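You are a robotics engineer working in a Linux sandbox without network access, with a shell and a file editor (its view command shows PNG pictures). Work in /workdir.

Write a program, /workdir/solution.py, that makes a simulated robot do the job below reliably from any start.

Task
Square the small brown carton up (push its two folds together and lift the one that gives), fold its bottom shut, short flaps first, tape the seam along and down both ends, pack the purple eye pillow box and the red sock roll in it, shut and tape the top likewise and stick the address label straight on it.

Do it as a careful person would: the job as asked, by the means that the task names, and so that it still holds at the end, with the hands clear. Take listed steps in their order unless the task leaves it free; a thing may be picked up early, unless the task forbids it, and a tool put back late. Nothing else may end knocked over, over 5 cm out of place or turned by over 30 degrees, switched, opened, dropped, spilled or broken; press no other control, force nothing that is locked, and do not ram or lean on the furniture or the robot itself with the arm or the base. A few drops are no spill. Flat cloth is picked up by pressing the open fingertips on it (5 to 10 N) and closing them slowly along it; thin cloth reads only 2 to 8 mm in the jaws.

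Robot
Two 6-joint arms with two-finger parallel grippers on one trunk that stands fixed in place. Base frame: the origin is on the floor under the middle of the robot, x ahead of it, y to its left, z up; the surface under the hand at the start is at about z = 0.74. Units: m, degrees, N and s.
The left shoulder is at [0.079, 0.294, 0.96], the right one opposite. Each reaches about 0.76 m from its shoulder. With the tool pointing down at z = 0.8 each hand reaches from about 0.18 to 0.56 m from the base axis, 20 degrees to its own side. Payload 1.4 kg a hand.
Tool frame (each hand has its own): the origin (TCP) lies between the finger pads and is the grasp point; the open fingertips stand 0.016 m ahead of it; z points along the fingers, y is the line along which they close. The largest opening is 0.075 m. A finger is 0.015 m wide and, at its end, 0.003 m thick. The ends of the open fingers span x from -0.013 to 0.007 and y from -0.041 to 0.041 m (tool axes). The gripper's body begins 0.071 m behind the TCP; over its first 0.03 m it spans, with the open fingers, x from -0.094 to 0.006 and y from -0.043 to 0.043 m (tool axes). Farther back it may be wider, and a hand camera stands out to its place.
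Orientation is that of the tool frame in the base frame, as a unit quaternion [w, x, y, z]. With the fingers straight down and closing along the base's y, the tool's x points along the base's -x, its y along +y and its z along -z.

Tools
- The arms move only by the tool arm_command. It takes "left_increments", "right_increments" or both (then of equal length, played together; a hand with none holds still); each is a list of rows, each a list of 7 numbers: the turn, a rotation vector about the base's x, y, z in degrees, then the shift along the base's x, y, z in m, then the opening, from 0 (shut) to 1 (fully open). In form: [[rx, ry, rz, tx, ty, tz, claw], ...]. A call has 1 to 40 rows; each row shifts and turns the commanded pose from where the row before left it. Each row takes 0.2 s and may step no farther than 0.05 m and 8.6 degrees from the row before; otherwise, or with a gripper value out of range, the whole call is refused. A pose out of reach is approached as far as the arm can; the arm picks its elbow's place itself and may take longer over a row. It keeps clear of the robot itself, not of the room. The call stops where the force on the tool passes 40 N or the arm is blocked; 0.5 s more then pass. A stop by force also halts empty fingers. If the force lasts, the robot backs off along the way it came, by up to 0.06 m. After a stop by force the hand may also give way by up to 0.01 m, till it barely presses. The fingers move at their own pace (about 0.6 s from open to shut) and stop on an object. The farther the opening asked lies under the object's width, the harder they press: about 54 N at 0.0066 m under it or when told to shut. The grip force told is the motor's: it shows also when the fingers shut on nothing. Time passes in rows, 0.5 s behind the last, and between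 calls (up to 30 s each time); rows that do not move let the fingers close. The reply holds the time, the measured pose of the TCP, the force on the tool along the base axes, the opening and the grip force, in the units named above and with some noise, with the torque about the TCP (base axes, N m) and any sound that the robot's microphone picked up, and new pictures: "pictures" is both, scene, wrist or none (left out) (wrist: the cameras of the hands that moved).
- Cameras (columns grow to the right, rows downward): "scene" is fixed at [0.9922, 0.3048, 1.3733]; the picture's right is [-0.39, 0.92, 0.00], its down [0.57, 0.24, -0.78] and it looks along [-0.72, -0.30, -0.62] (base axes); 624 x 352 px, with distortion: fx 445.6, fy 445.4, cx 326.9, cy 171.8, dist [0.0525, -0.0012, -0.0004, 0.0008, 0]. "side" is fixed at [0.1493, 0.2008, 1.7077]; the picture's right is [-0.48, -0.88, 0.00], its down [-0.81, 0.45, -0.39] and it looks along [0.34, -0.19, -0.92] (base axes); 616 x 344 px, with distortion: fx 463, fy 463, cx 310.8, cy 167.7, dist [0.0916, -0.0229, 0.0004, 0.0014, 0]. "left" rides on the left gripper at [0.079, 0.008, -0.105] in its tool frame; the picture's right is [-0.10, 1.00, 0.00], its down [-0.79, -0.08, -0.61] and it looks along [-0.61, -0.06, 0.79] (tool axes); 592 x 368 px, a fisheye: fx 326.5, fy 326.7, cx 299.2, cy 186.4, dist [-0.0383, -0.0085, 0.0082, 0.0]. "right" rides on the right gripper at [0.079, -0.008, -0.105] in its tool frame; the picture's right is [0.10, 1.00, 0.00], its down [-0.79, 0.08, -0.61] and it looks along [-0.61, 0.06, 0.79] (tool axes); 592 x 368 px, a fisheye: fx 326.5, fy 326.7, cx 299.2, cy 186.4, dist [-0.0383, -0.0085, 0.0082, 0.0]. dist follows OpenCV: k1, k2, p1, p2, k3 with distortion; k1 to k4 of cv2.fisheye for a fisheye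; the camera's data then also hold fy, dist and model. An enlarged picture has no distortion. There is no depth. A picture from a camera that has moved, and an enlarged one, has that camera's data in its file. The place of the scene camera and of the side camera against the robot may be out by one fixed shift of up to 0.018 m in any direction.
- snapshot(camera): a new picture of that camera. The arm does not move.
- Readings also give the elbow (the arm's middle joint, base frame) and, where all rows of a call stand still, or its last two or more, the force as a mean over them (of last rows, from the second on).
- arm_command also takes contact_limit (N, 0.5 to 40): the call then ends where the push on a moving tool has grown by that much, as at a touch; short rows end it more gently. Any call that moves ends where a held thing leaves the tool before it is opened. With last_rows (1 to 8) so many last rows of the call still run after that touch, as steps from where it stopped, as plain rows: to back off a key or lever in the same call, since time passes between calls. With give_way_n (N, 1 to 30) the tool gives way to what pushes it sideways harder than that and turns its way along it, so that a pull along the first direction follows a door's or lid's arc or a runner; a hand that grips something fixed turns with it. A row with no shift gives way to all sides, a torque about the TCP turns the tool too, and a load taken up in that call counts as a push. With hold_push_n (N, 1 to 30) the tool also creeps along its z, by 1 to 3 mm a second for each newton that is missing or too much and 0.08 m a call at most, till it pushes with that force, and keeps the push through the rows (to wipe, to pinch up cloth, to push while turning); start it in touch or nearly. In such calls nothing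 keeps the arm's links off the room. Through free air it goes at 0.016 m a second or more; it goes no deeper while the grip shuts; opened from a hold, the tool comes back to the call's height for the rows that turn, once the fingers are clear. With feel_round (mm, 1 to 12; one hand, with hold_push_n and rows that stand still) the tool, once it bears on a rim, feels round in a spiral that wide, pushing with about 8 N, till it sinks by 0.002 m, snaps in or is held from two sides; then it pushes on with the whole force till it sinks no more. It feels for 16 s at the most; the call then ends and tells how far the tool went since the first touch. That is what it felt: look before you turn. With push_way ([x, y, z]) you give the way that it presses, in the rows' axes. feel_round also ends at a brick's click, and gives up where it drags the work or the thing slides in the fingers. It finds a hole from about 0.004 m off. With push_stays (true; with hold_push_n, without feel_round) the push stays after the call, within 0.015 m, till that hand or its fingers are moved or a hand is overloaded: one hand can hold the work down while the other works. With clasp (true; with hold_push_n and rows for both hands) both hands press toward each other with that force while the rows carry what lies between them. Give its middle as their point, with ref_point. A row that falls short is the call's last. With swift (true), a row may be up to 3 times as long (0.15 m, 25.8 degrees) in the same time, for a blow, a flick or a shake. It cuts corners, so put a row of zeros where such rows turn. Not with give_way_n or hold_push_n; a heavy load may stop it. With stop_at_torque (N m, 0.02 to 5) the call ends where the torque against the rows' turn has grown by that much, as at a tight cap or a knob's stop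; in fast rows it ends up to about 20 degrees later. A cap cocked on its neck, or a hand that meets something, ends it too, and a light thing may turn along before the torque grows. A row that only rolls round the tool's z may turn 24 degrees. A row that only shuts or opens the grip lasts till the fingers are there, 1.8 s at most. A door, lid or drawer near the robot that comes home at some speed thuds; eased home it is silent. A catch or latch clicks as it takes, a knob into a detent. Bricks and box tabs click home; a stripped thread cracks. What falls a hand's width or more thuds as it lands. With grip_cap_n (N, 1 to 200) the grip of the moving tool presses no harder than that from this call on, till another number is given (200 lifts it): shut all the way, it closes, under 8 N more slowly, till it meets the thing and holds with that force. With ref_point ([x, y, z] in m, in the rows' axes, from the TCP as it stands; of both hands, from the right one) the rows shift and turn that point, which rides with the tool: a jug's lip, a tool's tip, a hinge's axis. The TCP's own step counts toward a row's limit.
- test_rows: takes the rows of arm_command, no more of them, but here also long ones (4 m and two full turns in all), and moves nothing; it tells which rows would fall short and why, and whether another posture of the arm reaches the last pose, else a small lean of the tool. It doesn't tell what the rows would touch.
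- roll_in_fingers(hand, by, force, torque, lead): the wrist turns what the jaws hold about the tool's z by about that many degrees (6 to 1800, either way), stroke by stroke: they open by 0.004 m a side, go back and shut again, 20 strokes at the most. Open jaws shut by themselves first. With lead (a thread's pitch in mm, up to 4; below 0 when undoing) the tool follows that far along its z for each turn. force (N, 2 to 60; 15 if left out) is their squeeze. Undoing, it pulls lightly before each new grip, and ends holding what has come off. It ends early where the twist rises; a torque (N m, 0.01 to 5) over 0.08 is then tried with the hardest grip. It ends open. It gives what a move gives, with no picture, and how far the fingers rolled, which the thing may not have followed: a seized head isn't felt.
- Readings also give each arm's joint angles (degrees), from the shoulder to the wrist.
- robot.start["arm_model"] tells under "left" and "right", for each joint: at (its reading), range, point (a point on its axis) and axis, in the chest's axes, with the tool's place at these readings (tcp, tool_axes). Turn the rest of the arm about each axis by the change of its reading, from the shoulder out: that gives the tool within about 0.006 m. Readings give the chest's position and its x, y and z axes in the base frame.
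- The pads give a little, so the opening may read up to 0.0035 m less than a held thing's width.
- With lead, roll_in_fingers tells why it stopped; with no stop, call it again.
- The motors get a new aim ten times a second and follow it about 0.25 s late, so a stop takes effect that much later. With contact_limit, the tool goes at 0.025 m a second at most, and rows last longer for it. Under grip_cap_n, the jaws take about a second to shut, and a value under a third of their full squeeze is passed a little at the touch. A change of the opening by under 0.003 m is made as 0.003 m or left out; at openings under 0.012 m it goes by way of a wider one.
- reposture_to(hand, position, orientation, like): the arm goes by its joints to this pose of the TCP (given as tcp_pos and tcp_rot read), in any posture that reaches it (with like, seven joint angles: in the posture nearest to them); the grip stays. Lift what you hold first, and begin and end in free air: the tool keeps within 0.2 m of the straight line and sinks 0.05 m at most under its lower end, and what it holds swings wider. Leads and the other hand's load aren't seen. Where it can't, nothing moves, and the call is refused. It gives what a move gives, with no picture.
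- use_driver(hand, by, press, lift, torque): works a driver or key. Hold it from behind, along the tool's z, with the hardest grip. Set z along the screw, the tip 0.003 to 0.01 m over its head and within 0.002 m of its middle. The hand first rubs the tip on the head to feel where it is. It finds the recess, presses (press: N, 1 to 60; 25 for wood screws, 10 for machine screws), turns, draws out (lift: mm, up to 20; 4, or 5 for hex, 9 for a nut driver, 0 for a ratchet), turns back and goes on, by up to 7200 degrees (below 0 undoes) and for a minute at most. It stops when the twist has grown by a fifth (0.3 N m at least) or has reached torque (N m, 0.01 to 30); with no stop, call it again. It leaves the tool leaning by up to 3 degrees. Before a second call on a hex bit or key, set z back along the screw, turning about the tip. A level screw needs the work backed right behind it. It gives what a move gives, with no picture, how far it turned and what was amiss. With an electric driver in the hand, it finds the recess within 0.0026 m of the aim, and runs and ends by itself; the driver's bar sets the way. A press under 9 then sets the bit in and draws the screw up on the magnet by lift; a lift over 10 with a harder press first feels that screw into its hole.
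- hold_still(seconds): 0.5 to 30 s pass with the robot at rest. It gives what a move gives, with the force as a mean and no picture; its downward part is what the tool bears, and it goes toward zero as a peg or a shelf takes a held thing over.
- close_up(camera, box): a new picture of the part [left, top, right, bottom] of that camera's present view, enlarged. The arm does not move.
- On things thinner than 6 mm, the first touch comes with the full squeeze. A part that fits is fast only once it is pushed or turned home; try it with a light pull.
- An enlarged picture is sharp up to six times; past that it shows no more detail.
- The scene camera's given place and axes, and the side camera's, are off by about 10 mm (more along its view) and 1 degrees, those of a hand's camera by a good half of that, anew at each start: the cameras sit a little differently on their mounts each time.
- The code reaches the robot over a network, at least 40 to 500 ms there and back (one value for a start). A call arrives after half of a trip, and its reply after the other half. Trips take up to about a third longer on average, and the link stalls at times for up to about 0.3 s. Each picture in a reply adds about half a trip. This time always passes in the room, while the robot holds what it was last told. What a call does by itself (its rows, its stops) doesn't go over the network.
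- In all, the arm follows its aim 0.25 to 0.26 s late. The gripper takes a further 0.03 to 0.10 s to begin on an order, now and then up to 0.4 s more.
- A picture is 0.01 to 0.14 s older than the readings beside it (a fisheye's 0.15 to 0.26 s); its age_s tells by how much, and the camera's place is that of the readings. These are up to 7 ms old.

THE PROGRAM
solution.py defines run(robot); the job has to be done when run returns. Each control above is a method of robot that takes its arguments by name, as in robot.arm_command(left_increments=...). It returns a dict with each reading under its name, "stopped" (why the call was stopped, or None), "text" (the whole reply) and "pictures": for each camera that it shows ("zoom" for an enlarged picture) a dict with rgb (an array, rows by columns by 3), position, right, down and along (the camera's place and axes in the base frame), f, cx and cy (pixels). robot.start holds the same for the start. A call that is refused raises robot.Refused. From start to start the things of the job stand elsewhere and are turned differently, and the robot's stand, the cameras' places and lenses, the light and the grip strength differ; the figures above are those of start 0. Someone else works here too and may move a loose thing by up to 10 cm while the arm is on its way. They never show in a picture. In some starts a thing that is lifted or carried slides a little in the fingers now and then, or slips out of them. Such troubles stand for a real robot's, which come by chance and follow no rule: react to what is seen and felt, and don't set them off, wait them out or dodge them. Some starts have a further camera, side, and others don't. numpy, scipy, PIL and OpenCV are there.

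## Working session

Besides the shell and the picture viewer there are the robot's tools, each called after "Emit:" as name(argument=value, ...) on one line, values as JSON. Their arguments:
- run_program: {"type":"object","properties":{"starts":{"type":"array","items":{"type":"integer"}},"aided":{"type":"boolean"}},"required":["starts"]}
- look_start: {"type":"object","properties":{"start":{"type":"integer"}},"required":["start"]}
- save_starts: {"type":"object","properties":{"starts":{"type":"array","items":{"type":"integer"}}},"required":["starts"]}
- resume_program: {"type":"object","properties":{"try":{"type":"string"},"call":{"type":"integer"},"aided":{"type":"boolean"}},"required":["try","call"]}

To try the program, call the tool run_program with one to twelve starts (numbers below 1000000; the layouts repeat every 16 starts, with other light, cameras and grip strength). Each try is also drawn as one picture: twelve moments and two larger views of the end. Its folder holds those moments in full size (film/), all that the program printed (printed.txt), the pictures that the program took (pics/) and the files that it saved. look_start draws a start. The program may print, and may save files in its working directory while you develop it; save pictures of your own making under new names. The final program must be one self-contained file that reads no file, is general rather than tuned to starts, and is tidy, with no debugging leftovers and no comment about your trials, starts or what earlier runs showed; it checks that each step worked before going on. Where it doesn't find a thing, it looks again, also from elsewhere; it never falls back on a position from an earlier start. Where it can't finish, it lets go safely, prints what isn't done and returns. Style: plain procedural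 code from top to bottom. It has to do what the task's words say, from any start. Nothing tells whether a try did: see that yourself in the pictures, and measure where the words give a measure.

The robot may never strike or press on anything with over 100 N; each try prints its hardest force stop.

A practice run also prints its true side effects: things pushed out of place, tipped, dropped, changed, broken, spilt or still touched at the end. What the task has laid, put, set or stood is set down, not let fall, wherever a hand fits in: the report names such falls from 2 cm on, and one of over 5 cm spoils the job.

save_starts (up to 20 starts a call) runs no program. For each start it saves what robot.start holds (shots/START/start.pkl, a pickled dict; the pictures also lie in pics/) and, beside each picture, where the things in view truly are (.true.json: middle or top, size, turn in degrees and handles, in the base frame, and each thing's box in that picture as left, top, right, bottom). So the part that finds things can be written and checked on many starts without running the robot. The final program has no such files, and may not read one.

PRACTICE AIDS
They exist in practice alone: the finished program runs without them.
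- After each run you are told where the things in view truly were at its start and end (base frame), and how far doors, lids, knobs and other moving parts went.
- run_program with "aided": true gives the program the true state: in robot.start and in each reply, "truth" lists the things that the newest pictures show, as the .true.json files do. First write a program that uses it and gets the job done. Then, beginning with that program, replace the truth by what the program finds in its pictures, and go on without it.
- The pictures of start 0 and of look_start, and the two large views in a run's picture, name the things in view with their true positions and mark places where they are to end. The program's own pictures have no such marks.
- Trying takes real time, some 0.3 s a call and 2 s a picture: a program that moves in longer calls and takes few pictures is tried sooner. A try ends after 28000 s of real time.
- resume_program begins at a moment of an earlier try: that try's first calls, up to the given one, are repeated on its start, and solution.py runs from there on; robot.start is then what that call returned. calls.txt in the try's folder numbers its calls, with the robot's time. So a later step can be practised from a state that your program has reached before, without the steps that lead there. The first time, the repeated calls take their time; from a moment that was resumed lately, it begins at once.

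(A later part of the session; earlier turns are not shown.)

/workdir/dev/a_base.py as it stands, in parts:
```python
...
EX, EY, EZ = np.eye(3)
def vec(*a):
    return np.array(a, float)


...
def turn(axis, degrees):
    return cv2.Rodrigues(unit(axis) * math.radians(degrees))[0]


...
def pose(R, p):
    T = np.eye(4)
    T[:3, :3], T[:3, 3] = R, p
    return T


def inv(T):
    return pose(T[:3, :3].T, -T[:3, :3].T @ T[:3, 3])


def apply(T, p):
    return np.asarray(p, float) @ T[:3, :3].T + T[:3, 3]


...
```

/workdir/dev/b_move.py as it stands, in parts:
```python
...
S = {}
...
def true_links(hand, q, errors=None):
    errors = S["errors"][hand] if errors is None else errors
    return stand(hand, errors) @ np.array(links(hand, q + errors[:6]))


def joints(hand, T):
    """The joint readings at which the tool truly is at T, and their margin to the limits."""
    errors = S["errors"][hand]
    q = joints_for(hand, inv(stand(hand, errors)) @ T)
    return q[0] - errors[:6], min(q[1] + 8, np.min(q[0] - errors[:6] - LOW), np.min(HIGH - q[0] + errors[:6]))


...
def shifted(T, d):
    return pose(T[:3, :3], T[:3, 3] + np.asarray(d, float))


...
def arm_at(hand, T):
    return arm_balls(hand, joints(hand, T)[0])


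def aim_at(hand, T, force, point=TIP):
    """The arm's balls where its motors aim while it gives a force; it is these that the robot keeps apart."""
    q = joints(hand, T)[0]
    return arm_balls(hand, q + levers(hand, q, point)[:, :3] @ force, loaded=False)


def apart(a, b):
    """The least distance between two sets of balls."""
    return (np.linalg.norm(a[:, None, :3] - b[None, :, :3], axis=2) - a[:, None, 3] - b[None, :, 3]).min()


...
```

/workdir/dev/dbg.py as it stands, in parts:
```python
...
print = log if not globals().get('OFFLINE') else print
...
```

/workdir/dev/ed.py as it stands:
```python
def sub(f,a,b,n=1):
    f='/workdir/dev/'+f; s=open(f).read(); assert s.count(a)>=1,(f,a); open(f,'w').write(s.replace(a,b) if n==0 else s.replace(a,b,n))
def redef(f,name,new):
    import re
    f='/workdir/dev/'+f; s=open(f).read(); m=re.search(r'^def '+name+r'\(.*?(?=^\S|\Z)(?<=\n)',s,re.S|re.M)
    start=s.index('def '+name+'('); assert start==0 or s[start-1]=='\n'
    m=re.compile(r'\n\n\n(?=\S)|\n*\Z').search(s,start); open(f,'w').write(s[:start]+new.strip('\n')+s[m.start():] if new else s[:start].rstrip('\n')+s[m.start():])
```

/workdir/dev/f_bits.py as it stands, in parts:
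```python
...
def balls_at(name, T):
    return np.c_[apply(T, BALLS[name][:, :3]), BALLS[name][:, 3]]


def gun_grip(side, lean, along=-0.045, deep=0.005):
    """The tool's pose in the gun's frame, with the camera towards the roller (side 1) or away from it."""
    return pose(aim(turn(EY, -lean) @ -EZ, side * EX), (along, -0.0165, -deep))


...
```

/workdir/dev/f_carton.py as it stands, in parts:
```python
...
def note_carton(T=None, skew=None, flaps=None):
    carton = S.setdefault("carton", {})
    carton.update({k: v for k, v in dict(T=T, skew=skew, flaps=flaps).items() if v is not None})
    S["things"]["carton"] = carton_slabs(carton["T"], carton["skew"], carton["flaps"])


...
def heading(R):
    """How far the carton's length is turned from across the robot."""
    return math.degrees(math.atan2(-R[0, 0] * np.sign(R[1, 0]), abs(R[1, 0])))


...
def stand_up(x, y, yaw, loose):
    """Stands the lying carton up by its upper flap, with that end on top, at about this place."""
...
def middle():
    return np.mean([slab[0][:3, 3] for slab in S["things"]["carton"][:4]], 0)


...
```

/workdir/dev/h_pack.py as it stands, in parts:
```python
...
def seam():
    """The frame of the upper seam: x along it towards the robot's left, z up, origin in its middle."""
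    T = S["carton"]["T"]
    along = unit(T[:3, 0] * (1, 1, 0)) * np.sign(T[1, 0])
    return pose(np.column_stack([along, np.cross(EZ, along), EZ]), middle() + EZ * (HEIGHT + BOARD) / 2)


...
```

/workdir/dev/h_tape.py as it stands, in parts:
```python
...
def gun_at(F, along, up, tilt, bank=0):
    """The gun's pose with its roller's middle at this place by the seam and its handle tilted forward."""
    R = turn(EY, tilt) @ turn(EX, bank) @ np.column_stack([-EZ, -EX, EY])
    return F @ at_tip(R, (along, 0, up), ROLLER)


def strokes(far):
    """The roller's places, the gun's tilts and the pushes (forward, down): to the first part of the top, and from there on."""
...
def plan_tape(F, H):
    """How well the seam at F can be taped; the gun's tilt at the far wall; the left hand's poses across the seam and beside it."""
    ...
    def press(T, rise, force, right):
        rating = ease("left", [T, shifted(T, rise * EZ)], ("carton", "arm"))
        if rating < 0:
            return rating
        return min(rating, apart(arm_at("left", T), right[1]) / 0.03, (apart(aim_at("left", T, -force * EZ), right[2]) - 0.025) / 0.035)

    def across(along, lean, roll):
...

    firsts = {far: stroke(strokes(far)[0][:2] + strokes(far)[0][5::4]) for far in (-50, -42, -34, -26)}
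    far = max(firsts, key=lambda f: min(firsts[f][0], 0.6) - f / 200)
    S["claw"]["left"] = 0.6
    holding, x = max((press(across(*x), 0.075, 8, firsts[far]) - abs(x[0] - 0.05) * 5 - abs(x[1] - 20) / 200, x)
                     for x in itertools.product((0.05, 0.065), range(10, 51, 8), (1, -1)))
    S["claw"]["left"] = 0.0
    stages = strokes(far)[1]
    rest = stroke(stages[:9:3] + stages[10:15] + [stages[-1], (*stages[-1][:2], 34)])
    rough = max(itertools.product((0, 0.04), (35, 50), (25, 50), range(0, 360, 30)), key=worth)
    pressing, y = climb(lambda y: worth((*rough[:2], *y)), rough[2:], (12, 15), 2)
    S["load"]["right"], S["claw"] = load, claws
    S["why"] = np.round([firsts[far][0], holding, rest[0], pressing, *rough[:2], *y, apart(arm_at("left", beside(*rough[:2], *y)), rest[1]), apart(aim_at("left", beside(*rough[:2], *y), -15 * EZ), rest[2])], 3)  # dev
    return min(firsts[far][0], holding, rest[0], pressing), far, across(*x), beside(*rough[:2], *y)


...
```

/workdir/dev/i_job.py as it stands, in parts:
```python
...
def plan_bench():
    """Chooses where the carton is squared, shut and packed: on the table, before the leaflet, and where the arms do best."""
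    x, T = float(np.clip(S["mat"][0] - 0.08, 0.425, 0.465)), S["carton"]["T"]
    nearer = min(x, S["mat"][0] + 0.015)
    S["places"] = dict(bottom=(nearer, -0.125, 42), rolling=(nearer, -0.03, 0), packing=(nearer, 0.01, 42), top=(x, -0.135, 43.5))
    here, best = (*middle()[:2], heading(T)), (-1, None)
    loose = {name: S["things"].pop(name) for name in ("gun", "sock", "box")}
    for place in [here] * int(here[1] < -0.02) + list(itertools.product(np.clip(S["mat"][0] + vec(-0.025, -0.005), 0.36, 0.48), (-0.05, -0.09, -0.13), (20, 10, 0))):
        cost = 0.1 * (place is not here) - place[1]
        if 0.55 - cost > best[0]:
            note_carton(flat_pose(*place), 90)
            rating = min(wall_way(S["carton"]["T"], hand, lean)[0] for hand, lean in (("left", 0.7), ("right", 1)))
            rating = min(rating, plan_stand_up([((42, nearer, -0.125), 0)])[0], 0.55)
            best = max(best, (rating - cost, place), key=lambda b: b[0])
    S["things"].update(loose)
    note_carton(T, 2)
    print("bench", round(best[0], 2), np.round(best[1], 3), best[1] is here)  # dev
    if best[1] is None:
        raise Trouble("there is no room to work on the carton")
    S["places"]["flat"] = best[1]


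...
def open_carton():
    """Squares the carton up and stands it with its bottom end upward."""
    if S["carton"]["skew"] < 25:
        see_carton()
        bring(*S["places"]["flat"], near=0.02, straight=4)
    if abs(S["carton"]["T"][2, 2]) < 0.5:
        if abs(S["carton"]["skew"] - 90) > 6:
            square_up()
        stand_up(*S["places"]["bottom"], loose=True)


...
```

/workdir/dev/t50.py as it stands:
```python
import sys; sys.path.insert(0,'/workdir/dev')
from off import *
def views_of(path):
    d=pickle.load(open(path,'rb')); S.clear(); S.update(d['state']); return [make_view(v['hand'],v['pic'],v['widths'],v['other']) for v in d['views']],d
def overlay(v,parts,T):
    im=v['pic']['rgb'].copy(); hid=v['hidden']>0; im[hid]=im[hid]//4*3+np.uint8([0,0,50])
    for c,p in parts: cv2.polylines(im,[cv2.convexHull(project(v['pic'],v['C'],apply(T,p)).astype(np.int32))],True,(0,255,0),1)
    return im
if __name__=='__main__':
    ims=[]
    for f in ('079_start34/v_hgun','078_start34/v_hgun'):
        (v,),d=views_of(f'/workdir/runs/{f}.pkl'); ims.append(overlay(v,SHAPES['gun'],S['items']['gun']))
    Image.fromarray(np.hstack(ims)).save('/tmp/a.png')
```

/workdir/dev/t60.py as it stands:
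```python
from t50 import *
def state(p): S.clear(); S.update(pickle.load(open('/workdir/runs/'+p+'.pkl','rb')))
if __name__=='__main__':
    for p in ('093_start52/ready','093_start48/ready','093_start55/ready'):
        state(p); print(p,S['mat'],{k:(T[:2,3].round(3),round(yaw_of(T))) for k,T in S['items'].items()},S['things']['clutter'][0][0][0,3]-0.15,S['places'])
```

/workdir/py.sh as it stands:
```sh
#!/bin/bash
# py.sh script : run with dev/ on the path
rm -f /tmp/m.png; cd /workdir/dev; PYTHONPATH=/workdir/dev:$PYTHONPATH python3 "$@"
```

```bash
cd /workdir; grep -h "^tape " runs/116_start*/log.txt; cat > /tmp/a6.py <<'E'
from t60 import *
H=gun_grip(1,15)
for p in ('116_start117/shut1','116_start117/tape2'):
    state(p); F=seam(); r=plan_tape(F,H); print(p,middle(),F[:3,3],r[0],S['why'],joints('left',r[3]))
    S['claw'].update(left=0,right=0.3); S['load']['right']=balls_at('gun',inv(H)); Lb=arm_at('left',r[3]); fr=true_links('left',joints('left',r[3])[0])[2]
    for st in strokes(-26)[1][10:]:
        G=gun_at(F,*st[:3]); R=arm_at('right',G@H); print(np.round(st[:3],3),round(apart(Lb[25:30],R),3),round(apart(Lb,R),3),apply(inv(fr),apply(G,(-0.14,-0.0165,0))).round(3))
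E
./py.sh /tmp/a6.py
```

```text
tape 0.75 -26 [  0.748   0.958   1.041   0.77    0.04   50.     50.    330.      0.003   0.055]
tape 0.77 -34 [  0.855   0.995   1.032   0.77    0.04   50.     50.    330.      0.003   0.059]
tape 0.77 -34 [  0.842   0.995   1.031   0.77    0.04   50.     50.    330.      0.003   0.06 ]
tape 0.65 -50 [  0.709   0.966   1.036   0.648   0.04   50.     44.    352.5     0.015   0.049]
tape 0.67 -42 [  0.666   1.002   0.777   0.85    0.     50.     50.    330.      0.001   0.056]
tape 0.7 -42 [  0.698   0.967   1.038   0.85    0.     50.     50.    330.      0.001   0.059]
tape 0.65 -42 [  0.648   1.005   0.756   0.85    0.     50.     50.    330.      0.001   0.058]
tape 0.77 -50 [  0.804   0.994   0.872   0.77    0.04   50.     50.    337.5     0.007   0.054]
tape 0.63 -50 [  0.634   1.005   0.69    0.85    0.     50.     50.    330.      0.001   0.056]
tape 0.58 -50 [  0.582   0.966   1.039   0.85    0.     50.     50.    330.      0.001   0.058]
tape 0.77 -26 [  0.77    0.961   1.032   0.85    0.     50.     50.    300.     -0.004   0.056]
tape 0.56 -42 [  0.561   1.003   0.878   0.77    0.04   50.     50.    330.      0.003   0.059]
tape 0.47 -26 [  0.589   0.956   1.043   0.47    0.04   50.     50.    345.      0.012   0.05 ]
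tape 0.77 -26 [  0.957   0.961   1.038   0.77    0.04   50.     50.    330.      0.003   0.064]
tape 0.77 -34 [  0.875   0.996   1.031   0.77    0.04   50.     50.    330.      0.003   0.061]
tape 0.61 -50 [  0.606   0.971   1.039   0.77    0.04   50.     50.    330.      0.003   0.06 ]
tape 0.58 -50 [ 0.579  1.011  0.819  0.77   0.04  50.    25.    60.     0.029  0.062]
116_start117/shut1 [ 0.4768 -0.1188  0.8668] [ 0.4768 -0.1188  0.9193] 0.543528875009433 [  0.642   0.956   1.043   0.544   0.04   50.     50.    345.      0.012   0.052] (array([25.9586, 49.9806, 56.8341, 41.4851, 46.4559, 26.2595]), 35.716807779050704)
[ 0.104  0.014 28.   ] 0.075 0.04 [ 0.108 -0.125  0.111]
[ 0.138  0.014 28.   ] 0.06 0.034 [ 0.078 -0.113  0.101]
[ 0.142 -0.006 34.   ] 0.043 0.021 [ 0.06  -0.101  0.062]
[ 0.141 -0.024 42.   ] 0.03 0.017 [ 0.042 -0.089  0.016]
[ 0.133 -0.024 50.   ] 0.017 0.017 [ 0.029 -0.081 -0.014]
[ 0.125 -0.024 53.   ] 0.019 0.018 [ 0.03  -0.08  -0.024]
[ 0.124 -0.024 53.   ] 0.02 0.019 [ 0.031 -0.081 -0.024]
[ 0.124 -0.035 53.   ] 0.024 0.019 [ 0.034 -0.081 -0.034]
[ 0.124 -0.045 53.   ] 0.029 0.019 [ 0.037 -0.081 -0.045]
[ 0.124 -0.056 53.   ] 0.035 0.018 [ 0.04  -0.081 -0.055]
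116_start117/tape2 [ 0.4661 -0.1294  0.7925] [ 0.4661 -0.1294  0.845 ] 0.77 [  0.943   0.997   1.032   0.77    0.04   50.     50.    330.      0.003   0.06 ] (array([28.5136, 51.3691, 69.8601, 25.1122, 47.6951, 14.1718]), np.float64(45.69508304096883))
[ 0.104  0.014 28.   ] 0.068 0.034 [ 0.11  -0.124  0.073]
[ 0.138  0.014 28.   ] 0.052 0.042 [ 0.083 -0.112  0.057]
[ 0.142 -0.006 34.   ] 0.052 0.042 [ 0.075 -0.102  0.014]
[ 0.141 -0.024 42.   ] 0.05 0.034 [ 0.068 -0.092 -0.035]
[ 0.133 -0.024 50.   ] 0.055 0.033 [ 0.063 -0.084 -0.068]
[ 0.125 -0.024 53.   ] 0.062 0.033 [ 0.067 -0.084 -0.078]
[ 0.124 -0.024 53.   ] 0.063 0.033 [ 0.068 -0.084 -0.077]
[ 0.124 -0.031 53.   ] 0.068 0.033 [ 0.071 -0.084 -0.084]
[ 0.124 -0.039 53.   ] 0.074 0.033 [ 0.075 -0.084 -0.09 ]
[ 0.124 -0.046 53.   ] 0.08 0.033 [ 0.079 -0.084 -0.096]
```

```bash
cd /workdir; cat > /tmp/e1.py <<'E'
from ed import *
sub('h_tape.py','''        return min(rating, apart(arm_at("left", T), right[1]) / 0.03, (apart(aim_at("left", T, -force * EZ), right[2]) - 0.025) / 0.035)
''','''        elbow = np.r_[true_links("left", joints("left", T)[0])[2][:3, 3], 0.068]
        left = np.vstack([arm_at("left", T), elbow])
        return min(rating, apart(left, right[1]) / 0.03, (apart(aim_at("left", T, -force * EZ), right[2]) - 0.025) / 0.035)
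''')
sub('h_tape.py','stages[10:15] + [','stages[10:16] + [')
E
./py.sh /tmp/e1.py; cat > /tmp/a7.py <<'E'
from t60 import *
H=gun_grip(1,15)
state('116_start117/shut1'); T0=S['carton']['T']; S['things'].pop('sock'); S['things'].pop('box')
for x in (0.42,0.445,0.465):
  for y in (-0.10,-0.125,-0.145):
    out=[]
    for hd in (40,43,46,49):
        T=pose(turn(EZ,hd-heading(T0)),(0,0,0))@T0; S['carton']['T']=T; S['carton']['T']=shifted(T,(vec(x,y,0)-middle())*(1,1,0)); note_carton()
        S['things'].pop('leaflet',None); S['things']['leaflet']=[(pose(turn(EY,20),(x+0.08+0.235,0.05,0.873)),vec(0.012,0.28,0.145))]; S['things'].pop('clutter',None)
        r=plan_tape(seam(),H); w=S['why']; out.append('%.2f %.2f %.2f (%.2f %d %d %d)'%(w[0],w[2],w[3],*w[4:8]))
    print(x,y,' | '.join(out),flush=True)
E
./py.sh /tmp/a7.py
```

```text
0.42 -0.1 0.64 1.02 0.64 (0.04 50 50 300) | 0.69 1.05 0.34 (0.04 50 50 67) | 0.59 0.70 0.80 (0.00 50 25 90) | -2.41 1.04 0.49 (0.04 50 50 300)
0.42 -0.125 0.63 0.99 0.77 (0.04 50 50 300) | 0.76 1.05 -0.14 (0.04 50 62 67) | 0.76 0.61 0.85 (0.00 50 50 300) | -2.52 1.05 0.19 (0.04 50 50 75)
0.42 -0.145 -1.59 0.54 0.55 (0.04 50 50 345) | 0.53 1.04 -0.92 (0.00 35 50 240) | -2.29 0.45 0.77 (0.04 50 50 300) | -2.89 1.05 -0.61 (0.04 50 68 60)
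0.445 -0.1 -2.16 0.49 0.14 (0.04 50 50 0) | -1.56 1.04 -0.88 (0.00 35 50 240) | -2.91 0.41 0.77 (0.04 50 50 300) | -3.49 1.03 -1.14 (0.00 50 50 0)
0.445 -0.125 -5.43 0.12 -0.73 (0.04 50 50 202) | -2.25 0.89 -0.89 (0.00 35 50 97) | -5.98 0.10 0.25 (0.04 50 44 45) | -4.31 0.46 -1.07 (0.04 35 50 37)
0.445 -0.145 -8.62 -2.00 -1.89 (0.04 50 68 142) | -3.13 -2.99 -1.03 (0.00 50 50 120) | -8.95 -2.73 -1.00 (0.04 50 56 172) | -5.31 -2.79 -1.03 (0.04 50 50 262)
0.465 -0.1 -9.03 -1.75 -2.24 (0.04 50 68 142) | -4.21 -5.46 -1.07 (0.04 35 62 112) | -9.39 -2.21 -1.31 (0.04 50 68 150) | -6.48 -5.07 -1.22 (0.04 35 50 120)
0.465 -0.125 -12.20 -14.03 -4.74 (0.04 50 74 97) | -5.45 -7.95 -1.73 (0.04 35 56 135) | -12.27 -14.31 -3.62 (0.04 50 62 112) | -7.80 -7.38 -1.36 (0.04 35 56 127)
0.465 -0.145 -14.99 -14.87 -7.67 (0.04 50 74 90) | -6.86 -10.44 -2.46 (0.04 35 56 157) | -14.83 -14.92 -6.43 (0.04 50 68 90) | -9.26 -9.88 -1.80 (0.04 35 62 135)
```

```bash
cd /workdir; cat dev/f_carton.py
```

```text
# ---------------------------------------------------------------- handling the carton

def note_carton(T=None, skew=None, flaps=None):
    carton = S.setdefault("carton", {})
    carton.update({k: v for k, v in dict(T=T, skew=skew, flaps=flaps).items() if v is not None})
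    S["things"]["carton"] = carton_slabs(carton["T"], carton["skew"], carton["flaps"])


def tip(hand):
    return apply(tool(hand), TIP)


def wall_way(T, hand, lean):
    """For a hand at its side of the lying carton: its poses with the fingertip on a circle round the lower fold there."""
    s, across, ahead = SIGN[hand], T[:3, 0], T[:3, 2]
    hinge = apply(T, (s * LENGTH / 2, 0, -0.005)) * (1, 1, 0) + (TABLE + 0.002) * EZ
    points = [(0, 0.166, 0.01), (45, 0.138), (90, 0.138), (135, 0.138)] if lean == 1 else [(0, 0.012, 0.01)]
    ways = []
    for forward in (0, 0.15, 0.3, 0.45, 0.6, 0.8):
        def way(angle, radius, rise=0.0, R=aim(-s * across * lean - EZ + ahead * forward, -ahead)):
            return at_tip(R, hinge + radius * (s * across * math.cos(math.radians(angle)) + EZ * math.sin(math.radians(angle))) + rise * EZ)
        ways.append((min(0.7, ease(hand, [way(*p) for p in points], ("carton", "table", "arm", "box", "sock", "gun"))) - forward / 10, way))
    return max(ways, key=lambda w: w[0])


def bend_walls(most, rest):
    """Pushes the carton's two outer folds together and lifts the one that gives, till the short walls lean over by most.

    One hand stands on the table behind the lower fold; the other has the upper fold between its fingertips.
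    """
    T, skew = S["carton"]["T"], S["carton"]["skew"]
    hand, angle = ("right", skew) if skew < 90 else ("left", 180 - skew)
    stop, inward, flat = OTHER[hand], -SIGN[hand] * T[:3, 0], skew < 10
    way = wall_way(T, hand, 1)[1]
    aims = {stop: wall_way(T, stop, 0.7)[1](0, 0.011, 0.01), hand: way(0, 0.164, 0.012) if flat else backed(way(angle, 0.151), 0.022)}
    travel(stop, shifted(aims[stop], 0.08 * EZ + 0.015 * inward), 0.0)
    travel(hand, shifted(aims[hand], 0.05 * EZ - 0.015 * inward), 0.09 if flat else 0.25)
    move(aims)
    settle(aims)
    push(stop, -5 * EZ)
    push(hand, -2 * EZ * flat)
    move({stop: shifted(aims[stop], -0.013 * EZ), hand: shifted(aims[hand], -0.013 * EZ) if flat else way(angle, 0.146)}, step=0.005)
    aims = {h: shifted(A, (tool(h) - A)[2, 3] * EZ) for h, A in aims.items()}

    def squeeze(force, target, step):
        push(stop, -5 * EZ - force * inward)
        push(hand, force * inward)
        move({stop: aims[stop], hand: target}, step=step, wait=1)

    if flat:
        for far, rise, force in ((0, 0.001, 0), (0.025, 0.001, 0), (0.028, 0.002, 5), (0.03, 0.02, 9), (0.035, 0.045, 12), (0.045, 0.06, 14)):
            squeeze(force, shifted(aims[hand], far * inward + rise * EZ), 0.005)
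    else:
        squeeze(3, shifted(way(angle, 0.146), 0.012 * inward), 0.005)
    T = shifted(T, inward * ((tip(stop) - T[:3, 3]) @ inward - LENGTH / 2 - 0.003))
    way = wall_way(T, hand, 1)[1]
    for a in np.linspace(45 if flat else angle + 8, 98, 5):
        squeeze(np.interp(a, (30, 60, 100), (12, 6, 2)), way(a, 0.138), 0.008)
    push(stop)
    push(hand, -2.5 * EZ * (not flat))
    move({stop: [shifted(aims[stop], out * inward + up * EZ) for out, up in ((0.01, 0.04), (0.09, 0.17))], hand: S["goal"][hand]})
    move({hand: [way(a, 0.138) for a in np.linspace(98, most, round((most - 98) / 6) + 2)]}, step=0.01, wait=36)
    folds(most)  # dev
    move({hand: [way(a, 0.14) for a in np.linspace(most, rest, 8)]}, step=0.012)
    push(hand)
    move({hand: [way(rest - a, 0.152, 0.008) for a in (4, 14, 24)]}, step=0.012)
    move({hand: shifted(S["goal"][hand], 0.03 * EZ - 0.04 * inward)})
    note_carton(T, 70 if flat else 90)


def square_up():
    """Opens the flat carton, and bends its walls on, or back, till they rest square; notes how far the card springs back."""
    most, spring = 104, 42
    for k in range(7):
        onward = S["carton"]["skew"] < 90
        bend_walls(most, most - spring)
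        see_carton(loose=True)
        skew = S["carton"]["skew"]
        if skew > 10:
            spring = most - (skew if onward else 180 - skew)
            S["spring"] = max(S.get("spring", 0), spring)
            most = float(np.clip(90 + spring, 100, 138))
        if 87 - k / 2 < skew < 98:
            return
    raise Trouble("the carton does not stay square")


def flap_grip(flap, side, slant, roll):
    """The tool's pose, in the carton's frame, with this open flap between the jaws."""
    z = turn(EY, slant) @ -EZ
    return flap[0] @ pose(aim(z, roll * np.cross(EY, z)), (side, 0, 0.008))


def heading(R):
    """How far the carton's length is turned from across the robot."""
    return math.degrees(math.atan2(-R[0, 0] * np.sign(R[1, 0]), abs(R[1, 0])))


def carton_corners(T):
    return np.vstack([box_corners(slab) for slab in carton_slabs(T, 90, S["carton"]["flaps"])])


def tilted(T, degrees):
    """The resting carton tipped over its far edge, or, below 0, over its near one."""
    ahead = turn(EZ, heading(T)) @ EX
    edge = T[:3, 3] * (1, 1, 0) + TABLE * EZ + ahead * np.sign(degrees) * ((carton_corners(T) - T[:3, 3]) @ ahead * np.sign(degrees)).max()
    return pose(np.eye(3), edge) @ pose(turn(np.cross(EZ, ahead), degrees), (0, 0, 0)) @ pose(np.eye(3), -edge) @ T


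def through_air(A, B, rise=0.035):
    """The carton's poses from A to B, lifted clear of the table in between."""
    n = max(2, math.ceil(gap(A, B)[1] / 15))
    way = []
    for t in np.linspace(0, 1, n + 1):
        level = between(turn_about(A, -heading(A)), turn_about(B, -heading(B)), t)
        T = turn_about(level, heading(A) + t * (heading(B) - heading(A)))
        way.append(shifted(resting(T[:3, :3], *T[:2, 3]), rise * EZ))
    return [A] + way + [B]


def turn_about(T, yaw):
    return pose(turn(EZ, yaw) @ T[:3, :3], T[:3, 3])


def plan_stand_up(ends):
    """The hand and its poses that best stand the lying carton up by its upper flap, at one of the ends."""
    A, things, claws = S["carton"]["T"], dict(S["things"]), dict(S["claw"])
    k = 4 * int(A[0, 2] < 0) + 2 * int(A[2, 1] > 0)
    S["things"]["carton"] = [slab for n, slab in enumerate(things["carton"]) if n != 4 + k]
    S["claw"].update(left=1.0, right=1.0)
    square = turn(EY, 90) @ turn_about(A, -heading(A))[:3, :3].round()
    best = (-1, None, None, None, None, None)
    for pitch in (18, 26, 34):
        arc = [tilted(A, a) for a in np.linspace(0.01, pitch, 4)]
        ways = []
        for (yaw, x, y), worth in ends:
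            B = resting(turn(EZ, yaw) @ square, x, y)
            way = through_air(arc[-1], B)
            if min(carton_room(T) for T in arc[2:] + way + [B]) > 0.01:
                ways.append((way, B, worth))
        for hand, slant, roll, side in itertools.product(SIGN, range(-60, 61, 15), (1, -1), (-0.035, 0, 0.035)):
            K = flap_grip(carton_slabs(np.eye(4), 90, np.zeros(8))[4 + k], side, slant, roll)
            held, rim = arc[-1] @ K, apply(K, (0, 0, -0.03 / math.cos(math.radians(slant))))
            up = held[:3, 1] * np.sign(held[2, 1])
            hook = [shifted(held, apply(T, rim) - apply(arc[-1], rim) + up * rise) for T, rise in zip(arc, (0.015, 0.03, 0.03, 0.03))]
            hook = [backed(hook[0], 0.075)] + hook
            start = ease(hand, hook[:2], ("arm",)) - pitch / 300
            for way, B, worth in ways:
                if start + worth > best[0] and joints(hand, B @ K)[1] > 6:
                    poses = [T @ K for T in way]
                    rating = min(start, ease(hand, hook[2:] + poses + [backed(B @ K, 0.06)], ("carton", "arm"))) + worth
                    best = max(best, (rating, hand, hook, poses, B, (slant, roll, side, pitch)), key=lambda b: b[0])
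    S["things"], S["claw"] = things, claws
    return best


def lay_ready(ends):
    """Slides the lying carton to where a hand can best stand it up."""
    A, foot, rated = S["carton"]["T"], footing(), []
    for place in itertools.product(S["places"]["packing"][0] + vec(-0.02, 0.015), (-0.02, 0.03), (0, 15)):
        note_carton(on_table(*place) @ inv(foot) @ A)
        rated.append((plan_stand_up(ends)[0], place))
    note_carton(A)
    print("lay ready", max(rated))  # dev
    bring(*max(rated)[1], near=0.02, straight=5)


def stand_up(x, y, yaw, loose):
    """Stands the lying carton up by its upper flap, with that end on top, at about this place."""
    ends = [((yaw, x, y), 0), ((yaw + 2, x, y + 0.025), -0.15)]
    for _ in range(3):
        plan = plan_stand_up(ends)
        if plan[0] < -0.1:
            lay_ready(ends)
            plan = plan_stand_up(ends)
        A, (rating, hand, hook, poses, B, how) = S["carton"]["T"], plan
        print("stand up", round(rating, 2), hand, how, B is not None and B[:3, 3])  # dev
        if rating < -0.3:
            raise Trouble("no hand can stand the carton up")
        travel(OTHER[hand], rest_pose(OTHER[hand]))
        travel(hand, hook[0], 1.0, exact=True)
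        move({hand: hook[1]}, step=0.01)
        move({hand: hook[2:]}, step=0.01)
        move({hand: poses[0]}, {hand: 0.0}, step=0.01, wait=2)
        move({hand: poses[1:]}, step=0.012, wait=1)
        move({}, {hand: 0.6}, wait=2)
        move({hand: backed(poses[-1], 0.07)})
        note_carton(B)
        if see_carton(B, A, shifted(turn_about(A, heading(B) - heading(A)), (B - A)[:3, 3] * (1, 1, 0)), loose=loose) == 0:
            return
    raise Trouble("the carton does not stand up")


def carton_room(T):
    """How far the carton, at this pose, keeps from the other things."""
    points = np.vstack([box_corners(slab) for slab in carton_slabs(T, 90, S["carton"]["flaps"])])
    return room(np.c_[points, np.zeros(len(points))], [s for name, thing in S["things"].items() if name != "carton" for s in thing])


def resting(R, x, y):
    """The carton's pose on the table at x, y, turned so."""
    corners = np.vstack([box_corners(slab) for slab in carton_slabs(pose(R, (0, 0, 0)), 90, S["carton"]["flaps"])])
    return pose(R, (x, y, TABLE - corners[:, 2].min()))


def middle():
    return np.mean([slab[0][:3, 3] for slab in S["things"]["carton"][:4]], 0)


def on_table(x, y, yaw):
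    return pose(turn(EZ, yaw), (x, y, TABLE))


def footing():
    """The level frame under the middle of the carton, with y along its length."""
    return on_table(*middle()[:2], heading(S["carton"]["T"]))


def places_between(A, B):
    return [between(A, B, t) for t in np.linspace(0, 1, math.ceil(max(gap(A, B)[0] / 0.025, gap(A, B)[1] / 8, 1)) + 1)]


def slide_way(hand, places, flat):
    """A fingertip's poses as the carton goes through these places, with one clear of it before and after; the hand may turn meanwhile."""
    s = SIGN[hand]

    def finger(place, how, off=0.0):
        lean, forward, roll = how
        z = vec(forward, -s * lean, -1)
        if flat:
            return place @ at_tip(turn(z, roll) @ aim(z, -EX), (0, s * 0.11, 0.011 + off), vec(0, 0, 0.016))
        spot = (0, s * (LENGTH / 2 + BOARD + off), middle()[2] - TABLE + HEIGHT / 2 - 0.03)
        return place @ at_tip(turn(z, roll) @ aim(z, -s * EY), spot, vec(0.006 * math.cos(math.radians(roll)) - 0.001, 0, 0.015))

    def rate(poses):
        return min(ease(hand, poses), 0.7)

    hows = itertools.product((0, 0.2) if flat else (0.25, 0.45, 0.7, 1.0, 1.4), (-0.3, 0, 0.3, 0.6), range(-180, 180, 20))
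    hows = np.array([how for how in hows if flat or abs(how[2]) <= 60 or shell_room(finger(places[0], how), 0, S["things"]["carton"]) > 0.001])
    first, last = (np.array([rate([finger(P, how, off) for off in (0, 0.018)]) for how in hows]) for P in (places[0], places[-1]))
    change = (hows - hows[:, None] + 180) % 360 - 180
    worth = hows[:, 0] / 20 - np.abs(hows[:, 1:]) @ (1 / 20, 1 / 1500)
    worth = worth[:, None] + worth - np.abs(change) @ (0.3, 0.2, 1 / 300)
    best = (-0.3, None)
    for k in np.argsort(-(np.minimum.outer(first, last) + worth), axis=None)[:25]:
        i, j = divmod(k, len(hows))
        way = [finger(P, hows[i] + t * change[i, j]) for P, t in zip(places, np.linspace(0, 1, len(places)))]
        way = [finger(places[0], hows[i], 0.018)] + way + [finger(places[-1], hows[j], 0.018)]
        rating = rate(way[::2] + way[-1:])
        best = max(best, (rating + (worth[i, j] + 0.2) * (rating > -0.3), way, rating, hows[i], hows[j]), key=lambda b: b[0])
    print("  slide", hand, *[np.round(b, 2) for b in best[2:]])  # dev
    return best[1]


def slide(x, y, yaw):
    """Slides the carton to this place: if it is flat with the fingertips on it, else with a clasp on its short walls.

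    It goes the last part of the way along its length, which lines it up between the fingers.
    """
    flat, taped, A, B = S["carton"]["skew"] < 25, S["carton"]["flaps"][0] > 89, footing(), on_table(x, y, yaw)
    corner = shifted(B, math.copysign(0.03 * (not flat), (A - B)[:3, 3] @ B[:3, 1]) * B[:3, 1])
    places = places_between(A, corner) + places_between(corner, B)[1:]
    claws, S["claw"] = S["claw"], dict(left=0.0, right=0.0)
    ways, S["claw"] = {hand: slide_way(hand, places, flat) for hand in SIGN}, claws
    if None in ways.values():
        raise Trouble("the hands cannot slide the carton")
    for hand, way in ways.items():
        travel(hand, raised(hand, way[0], 0.04), 0.0)
    move({hand: way[0] for hand, way in ways.items()})
    settle({hand: way[0] for hand, way in ways.items()})
    move({hand: way[1] for hand, way in ways.items()}, step=0.008)
    for k, T in enumerate(places + places[-1:]):
        for hand, s in SIGN.items():
            push(hand, -(7.5 if taped else 4.5) * (EZ if flat else s * T[:3, 1]))
        mend(SIGN, 0.7 * (k > 0))
        move({hand: way[min(k, len(places) - 1) + 1] for hand, way in ways.items()}, step=0.01)
    for hand in SIGN:
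        push(hand)
    move({hand: way[-2:] for hand, way in ways.items()}, step=0.008)
    move({hand: raised(hand, way[-1], 0.04) for hand, way in ways.items()})
    note_carton(places[-1] @ inv(places[0]) @ S["carton"]["T"])


def lift_over(x, y, yaw):
    """Takes the standing carton by an open long flap and sets it down at this place."""
    A, foot, things, best = S["carton"]["T"], footing(), dict(S["things"]), (-0.3, None, None)
    way = [P @ inv(foot) @ A for P in places_between(foot, on_table(x, y, yaw))]
    way = [A] + [shifted(T, 0.02 * EZ) for T in way] + way[-1:]
    withdraw()
    for k in flap_pair(False).values():
        S["things"]["carton"] = [slab for n, slab in enumerate(things["carton"]) if n != 4 + k]
        for hand, slant, roll in itertools.product(SIGN, range(-45, 46, 15), (1, -1)):
            K = flap_grip(carton_slabs(np.eye(4), S["carton"]["skew"], S["carton"]["flaps"])[4 + k], 0, slant, roll)
            poses = [backed(A @ K, 0.065)] + [T @ K for T in way] + [backed(way[-1] @ K, 0.065)]
            rating = min(ease(hand, poses[:1]), ease(hand, poses[1:], ("carton", "arm")), 0.7) - abs(slant) / 300
            best = max(best, (rating, hand, poses), key=lambda b: b[0])
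    S["things"], (rating, hand, poses) = things, best
    print("  lift over", round(rating, 2), hand)  # dev
    if hand is None:
        return slide(x, y, yaw)
    travel(hand, poses[0], 0.6, exact=True)
    move({hand: poses[1]}, step=0.01)
    move({}, {hand: 0.0}, wait=3, grip_cap_n=200)
    move({hand: poses[2:-1]}, step=0.01, wait=1)
    move({}, {hand: 0.6}, wait=2)
    move({hand: poses[-1]})
    note_carton(way[-1])


def bring(x, y, yaw, near=0.012, straight=2.5, suits=lambda: False):
    """Moves the carton till it is seen at this place, or at one that suits as well; a clasp would skew it while both ends are open."""
    for _ in range(3):
        far, turned = gap(footing(), on_table(x, y, yaw))
        if far < near and turned < straight or suits():
            return
        before = S["carton"]["T"]
        (lift_over if before[2, 2] < -0.5 and S["carton"]["flaps"][[0, 2]].max() < 20 else slide)(x, y, yaw)
        see_carton(S["carton"]["T"], before, loose=S["carton"]["skew"] > 25 and S["carton"]["flaps"][0] < 89)


def plan_roll(A, back):
    """The carton's poses as it rolls over its far edge and slides back, and both hands' poses on its short walls."""
    ahead, across = turn(EZ, heading(A)) @ EX, turn(EZ, heading(A)) @ EY
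    tilts = np.linspace(0.01, 90, 10)
    way = [shifted(tilted(A, a), -ahead * back * np.interp(a, (0, 40, 70, 90), (0, 0.65, 0.65, 1))) for a in tilts]
    worst, plan = min(carton_room(T) for T in way[3:]) / 0.02, {}
    for hand, s in SIGN.items():
        spot = apply(inv(A), A[:3, 3] + s * across * (LENGTH / 2 + BOARD) - 0.05 * ahead + (HEIGHT / 2 - 0.025) * EZ)
        options = []
        for lean, dip, roll in itertools.product((8, 12, 16, 20, 24), (0, 20, 40, 60), range(-120, 1, 20)):
            side = turn(across, dip) @ ahead
            z = side * math.sin(math.radians(lean)) - s * across * math.cos(math.radians(lean))
            poses = [at_tip(turn(s * -z, a - 45 + roll) @ aim(z, -side), apply(T, spot), vec(0, 0, 0.016)) for a, T in zip(tilts, way)]
            clear = [shifted(T, 0.025 * s * across) for T in (poses[0], poses[-1])]
            rating = ease(hand, [clear[0], *poses[::3], clear[1]], ("carton", "arm"))
            options.append((min(rating, 0.3 + rating / 10) - lean / 60 + 0.3 - abs(roll) / 1500, [clear[0], *poses, clear[1]]))
        rating, plan[hand] = max(options, key=lambda o: o[0])
        worst = min(worst, rating)
    return worst, way, plan


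def roll_over():
    """Clasps the standing carton by its short walls and lays it down away from the robot."""
    S["claw"].update(left=0.0, right=0.0)
    rating, way, plan = max((plan_roll(S["carton"]["T"], back) for back in (0.16, 0.14, 0.18)), key=lambda p: p[0])
    print("roll", round(rating, 2), way[-1][:3, 3])  # dev
    if rating < -0.3:
        raise Trouble("the hands cannot roll the carton over")
    across = turn(EZ, heading(way[0])) @ EY
    for hand, poses in plan.items():
        travel(hand, poses[0], 0.0)
    settle({hand: poses[0] for hand, poses in plan.items()})
    move({hand: poses[1] for hand, poses in plan.items()}, step=0.006)
    for hand, s in SIGN.items():
        push(hand, -6 * s * across)
    move({hand: poses[1] for hand, poses in plan.items()}, wait=2)
    for k in range(2, len(way) + 1):
        move({hand: shifted(poses[k], 0.005 * EZ * (k < len(way))) for hand, poses in plan.items()}, step=0.012)
    for hand in SIGN:
        push(hand)
    move({hand: poses[-2:] for hand, poses in plan.items()}, step=0.008)
    note_carton(way[-1])
    if see_carton(way[-1], way[0]):
        raise Trouble("the carton has not rolled over")


def turn_over():
    """Turns the carton from standing on its open flaps to standing on its taped bottom."""
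    if S["carton"]["T"][2, 2] < -0.5:
        bring(*S["places"]["rolling"], near=0.02, straight=5)
        roll_over()
    if S["carton"]["T"][2, 2] < 0.5:
        stand_up(*S["places"]["packing"], loose=False)
```

```bash
cd /workdir; sed -i '2a def put_carton(x,y,hd):\n    T=S["carton"]["T"]; note_carton(T); note_carton(on_table(x,y,hd)@inv(footing())@T)' dev/t60.py; cat > /tmp/a7.py <<'E'
from t60 import *
H=gun_grip(1,15)
state('116_start117/shut1'); S['things'].pop('sock'); S['things'].pop('box')
for x in (0.42,0.445,0.465):
  for y in (-0.10,-0.125,-0.145):
    out=[]
    for hd in (40,43,46,49):
        put_carton(x,y,hd)
        S['things']['leaflet']=[(pose(turn(EY,20),(x+0.08+0.235,0.05,0.873)),vec(0.012,0.28,0.145))]; S['things'].pop('clutter',None)
        r=plan_tape(seam(),H); w=S['why']; out.append('%.2f %.2f %.2f (%.2f %d %d %d)'%(w[0],w[2],w[3],*w[4:8]))
    print(x,y,' | '.join(out),flush=True)
E
./py.sh /tmp/a7.py; grep -h "^place\|^bench" runs/11[56]_start*/log.txt | grep place | sed 's/.*mat//' | sort | tr '\n' ' '
```

```text
0.42 -0.1 0.75 1.03 0.38 (0.04 50 62 315) | 0.69 0.98 0.76 (0.04 50 50 315) | 0.77 0.75 0.80 (0.00 50 25 90) | 0.85 0.81 0.85 (0.00 50 25 60)
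0.42 -0.125 0.65 1.03 0.54 (0.04 50 50 300) | 0.58 1.04 0.77 (0.04 50 25 90) | 0.82 1.03 0.85 (0.00 50 50 300) | 0.91 0.85 0.85 (0.00 50 50 300)
0.42 -0.145 0.57 1.03 0.69 (0.04 50 50 300) | 0.65 1.03 0.77 (0.04 50 50 300) | 0.74 1.03 0.85 (0.00 50 50 300) | 0.83 0.85 0.85 (0.00 50 50 300)
0.445 -0.1 0.79 1.04 0.42 (0.04 50 50 67) | 0.84 1.04 0.47 (0.04 50 50 292) | 0.67 1.04 0.77 (0.04 50 50 330) | 0.74 1.04 0.85 (0.00 50 50 330)
0.445 -0.125 0.63 1.04 0.43 (0.04 50 50 67) | 0.93 1.04 0.64 (0.04 50 50 300) | 1.02 1.03 0.77 (0.04 50 50 300) | 0.18 1.03 0.85 (0.00 50 50 300)
0.445 -0.145 0.66 1.04 0.42 (0.04 50 38 75) | 1.01 1.03 0.77 (0.04 50 50 330) | 0.68 1.03 0.83 (0.00 50 50 337) | -1.75 1.03 0.85 (0.00 50 50 300)
0.465 -0.1 0.83 1.04 0.21 (0.04 50 50 75) | 0.62 1.04 0.46 (0.04 50 50 67) | 0.64 1.04 0.62 (0.04 50 50 300) | -1.79 1.04 0.77 (0.04 50 50 300)
0.465 -0.125 0.97 1.04 0.43 (0.04 50 50 67) | 0.99 1.04 0.47 (0.04 50 38 75) | 0.03 1.04 0.77 (0.04 50 50 330) | -2.19 1.03 0.85 (0.00 50 50 337)
0.465 -0.145 1.03 1.04 0.36 (0.04 50 50 67) | 0.62 1.04 0.74 (0.04 50 56 322) | -1.80 1.03 0.77 (0.04 50 50 300) | -2.58 1.03 0.77 (0.04 50 50 300)
 [ 0.396 -0.016]  [ 0.436 -0.004]  [ 0.44  -0.004]  [ 0.44  -0.008]  [ 0.444 -0.016]  [ 0.444 -0.06 ]  [ 0.452 -0.06 ]  [ 0.452 -0.06 ]  [ 0.496 -0.016]  [ 0.504 -0.06 ]  [ 0.544 -0.004]  [ 0.544 -0.004]  [0.436 0.044]  [0.444 0.088]  [0.444 0.092]  [0.444 0.096]  [0.504 0.08 ]  [0.504 0.084]  [0.544 0.084]  [0.544 0.084] 
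```

```bash
cd /workdir; cat > /tmp/e1.py <<'E'
from ed import *
sub('i_job.py','''    S["places"] = dict(bottom=(nearer, -0.125, 42), rolling=(nearer, -0.03, 0), packing=(nearer, 0.01, 42), top=(x, -0.135, 43.5))
''','''    S["places"] = dict(standing=(nearer, -0.125, 42), bottom=(nearer, -0.135, 44), rolling=(nearer, -0.03, 0),
                       packing=(nearer, 0.01, 42), top=(x, -0.135, 43.5))
''')
sub('i_job.py','stand_up(*S["places"]["bottom"], loose=True)','stand_up(*S["places"]["standing"], loose=True)')
E
./py.sh /tmp/e1.py; grep -n 'places"\]' dev/[a-i]_*.py | cut -c1-140; sed -n '/^== shut2/,$p' runs/116_start103/log.txt | cut -c1-220
```

```text
dev/f_carton.py:162:    for place in itertools.product(S["places"]["packing"][0] + vec(-0.02, 0.015), (-0.02, 0.03), (0, 15)):
dev/f_carton.py:372:        bring(*S["places"]["rolling"], near=0.02, straight=5)
dev/f_carton.py:375:        stand_up(*S["places"]["packing"], loose=False)
dev/g_flaps.py:243:    bring(*S["places"]["packing" if upper_end() else "bottom"], near=0.035 if upper_end() else 0.055, straight=8)
dev/h_pack.py:81:        bring(*S["places"]["packing"], near=0.03, straight=6)
dev/h_tape.py:156:    bring(*S["places"]["top" if upper_end() else "bottom"], suits=lambda: plan_tape(seam(), gun_grip(1, 15))[0] > 0.45)
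dev/i_job.py:9:    S["places"] = dict(standing=(nearer, -0.125, 42), bottom=(nearer, -0.135, 44), rolling=(nearer, -0.03, 0),
dev/i_job.py:25:    S["places"]["flat"] = best[1]
dev/i_job.py:30:    needed = [(on_table(*place), vec(0.08, 0.115, 0.25)) for name, place in S["places"].items() if name != "flat"]
dev/i_job.py:32:        needed += [(T, vec(0.127, 0.185, 0.03)) for T in places_between(footing(), on_table(*S["places"]["flat"]))]
dev/i_job.py:36:            balls = arm_at(hand, wall_way(flat_pose(*S["places"]["flat"]), hand, lean)[1](0, radius))
dev/i_job.py:63:        bring(*S["places"]["flat"], near=0.02, straight=4)
dev/i_job.py:67:        stand_up(*S["places"]["standing"], loose=True)
dev/i_job.py:82:            bring(*S["places"]["packing"], near=0.04, straight=15, suits=lambda: free() > 0.4)
== shut2 t 1003 real 202 call 566
20 see t 1006 mid [0.47  0.011 0.792] hd 41.6 sk 90.0 sh 0.70 [51 90 48 90] | off [-1 -1  0] 0.1 sk 87 [53 89 50 89]
  slide left 0.7 [ 1.4  0.  80. ] [ 1.4  0.  80. ]
  slide right 0.7 [0.45 0.6  0.  ] [0.45 0.6  0.  ]
21 see t 1046 mid [ 0.467 -0.13   0.792] hd 43.3 sk 90.0 sh 0.68 [51 90 48 90] | off [-1  2  0] 0.2 sk 87 [53 89 49 89]
tape 0.77 -34 [  0.855   0.995   1.032   0.77    0.04   50.     50.    330.      0.003   0.059]
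gun [ 0.454 -0.489] 49 0.73/1.00 off [1 0 0] 1.6 tilt 0
   shift 16 gun [ 0. -0.] 0.93/0.53 [-1.  0.  0.]
   shift 17 gun [ 2. -2.] 0.95/0.50 [-1.  0.  0.]
took gun 1.03 0.0218 [2. 0. 3.]
  slid gun [  7.   -0.  -75.5] 0.0208
RETRY t 1085 call 617 the gun has slipped in the fingers ['tape_end', 'tape_seam', 'check_grip']
== trouble1 617
  realign right False [ 0.063 14.933]
  ! 625 1104.0 stopped in row 2 (right hand): the arm was blocked; the commanded pose is now the measured one
RETRY t 1104 call 625 a move was stopped in row 2 (right hand): the arm was blocked; the commanded pose is now the measured one ['travel', 'settle', 'move']
== trouble2 625
  realign right True [ 0.061 11.71 ]
  ! 633 1115.4 stopped in row 2 (right hand): the held thing left the tool; the commanded pose is now the measured one
RETRY t 1115 call 633 a move was stopped in row 2 (right hand): the held thing left the tool; the commanded pose is now the measured  ['travel', 'settle', 'move']
== trouble3 633
  realign right True [0.002 0.41 ]
  realign left True [0.002 0.458]
22 see t 1148 mid [ 0.464 -0.132  0.792] hd 43.3 sk 90.0 sh 0.71 [51 90 54 90] | off [-4  0  0] 0.0 sk 87 [53 89 53 89]
tape 0.77 -34 [  0.842   0.995   1.031   0.77    0.04   50.     50.    330.      0.003   0.06 ]
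gun [ 0.498 -0.504] 39 0.77/1.00 off [ 1 -1  0] 1.9 tilt 0
   shift 18 gun [1. 0.] 0.92/0.52 [-1.  1.  0.]
   shift 19 gun [ 2. -0.] 0.96/0.50 [-1.  1.  0.]
took gun 0.57 0.0218 [2.5 0.  2. ]
  slid gun [-0.5  0.  -1. ] 0.0218
[ 0.124 -0.046 53.    -4.     0.   ] roller [122.  -2. -44.] g 53 F [ 5.  0. -0.] C [ 1. -2. -0.] [90. 90. 90. 90.] slip [2. 0. 4.]
  ! 727 1264.8 heard: snap
heard ['rip', 'rip', 'rip', 'rip', 'rip', 'rip', 'rip', 'rip', 'rip', 'rip', 'rip', 'rip', 'rip', 'rip', 'rip', 'rip', 'rip', 'snap'] (0.124, np.float64(-0.046), 40)
23 see t 1306 mid [ 0.465 -0.133  0.792] hd 43.4 sk 90.0 sh 0.76 [90 90 90 90] | off [-2 -1  0] 0.1 sk 87 [90 90 90 90]
  tape seen ['1.00/1.00', '1.00/1.00', '1.00/1.00', '1.00/1.00', '1.00/1.00', '0.92/1.00'] 0.2077719 0.45590934
== tape2 t 1312 real 346 call 747
24 see t 1319 mid [ 0.466 -0.134  0.792] hd 43.4 sk 90.0 sh 0.78 [90 90 90 90] | off [-2 -1  0] 0.1 sk 87 [90 90 90 90]
label [0.69  0.469] 5 0.65/1.00 off [2 2 0] 1.4 tilt 0
take label 0.53 -1
   shift 20 label [-3.  0.] 0.79/0.91 [-2. -2.  0.]
   shift 21 label [-3. -3.] 0.81/0.85 [-2. -2.  0.]
  label off 0.41/1.00
label 0.63 [ 0.4397 -0.1583  0.845 ]
25 see t 1400 mid [ 0.465 -0.132  0.792] hd 43.3 sk 90.0 sh 0.68 [90 90 90 90] | off [-1 -1  0] 0.2 sk 87 [90 90 90 90]
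label seen [ 0. -3.  0.] True 0.95/1.00
label (array([ 2., -0.,  0.]), -0.8, 0, [0.845, 0.845]) [[-149.0, 32.0, 143.0], [-36.0, -108.0, 138.0]] C [-1.  8. -0.]
== label t 1400 real 132 call 798
gun [ 0.505 -0.497] 39 0.75/1.00 off [1 0 0] 0.5 tilt 0
home free 1.35
gun [ 0.506 -0.495] 40 0.76/1.00 off [3 1 0] 2.0 tilt 0
   shift 22 gun [-2.  0.] 0.88/0.83 [-3. -1.  0.]
   shift 23 gun [2. 2.] 0.85/0.85 [-3. -1.  0.]
took gun 1.03 0.0218 [0. 0. 0.]
gun [ 0.589 -0.336] 5 0.71/0.96 off [3 2 0] -0.6 tilt 0
== back t 1432 real 38 call 819
```

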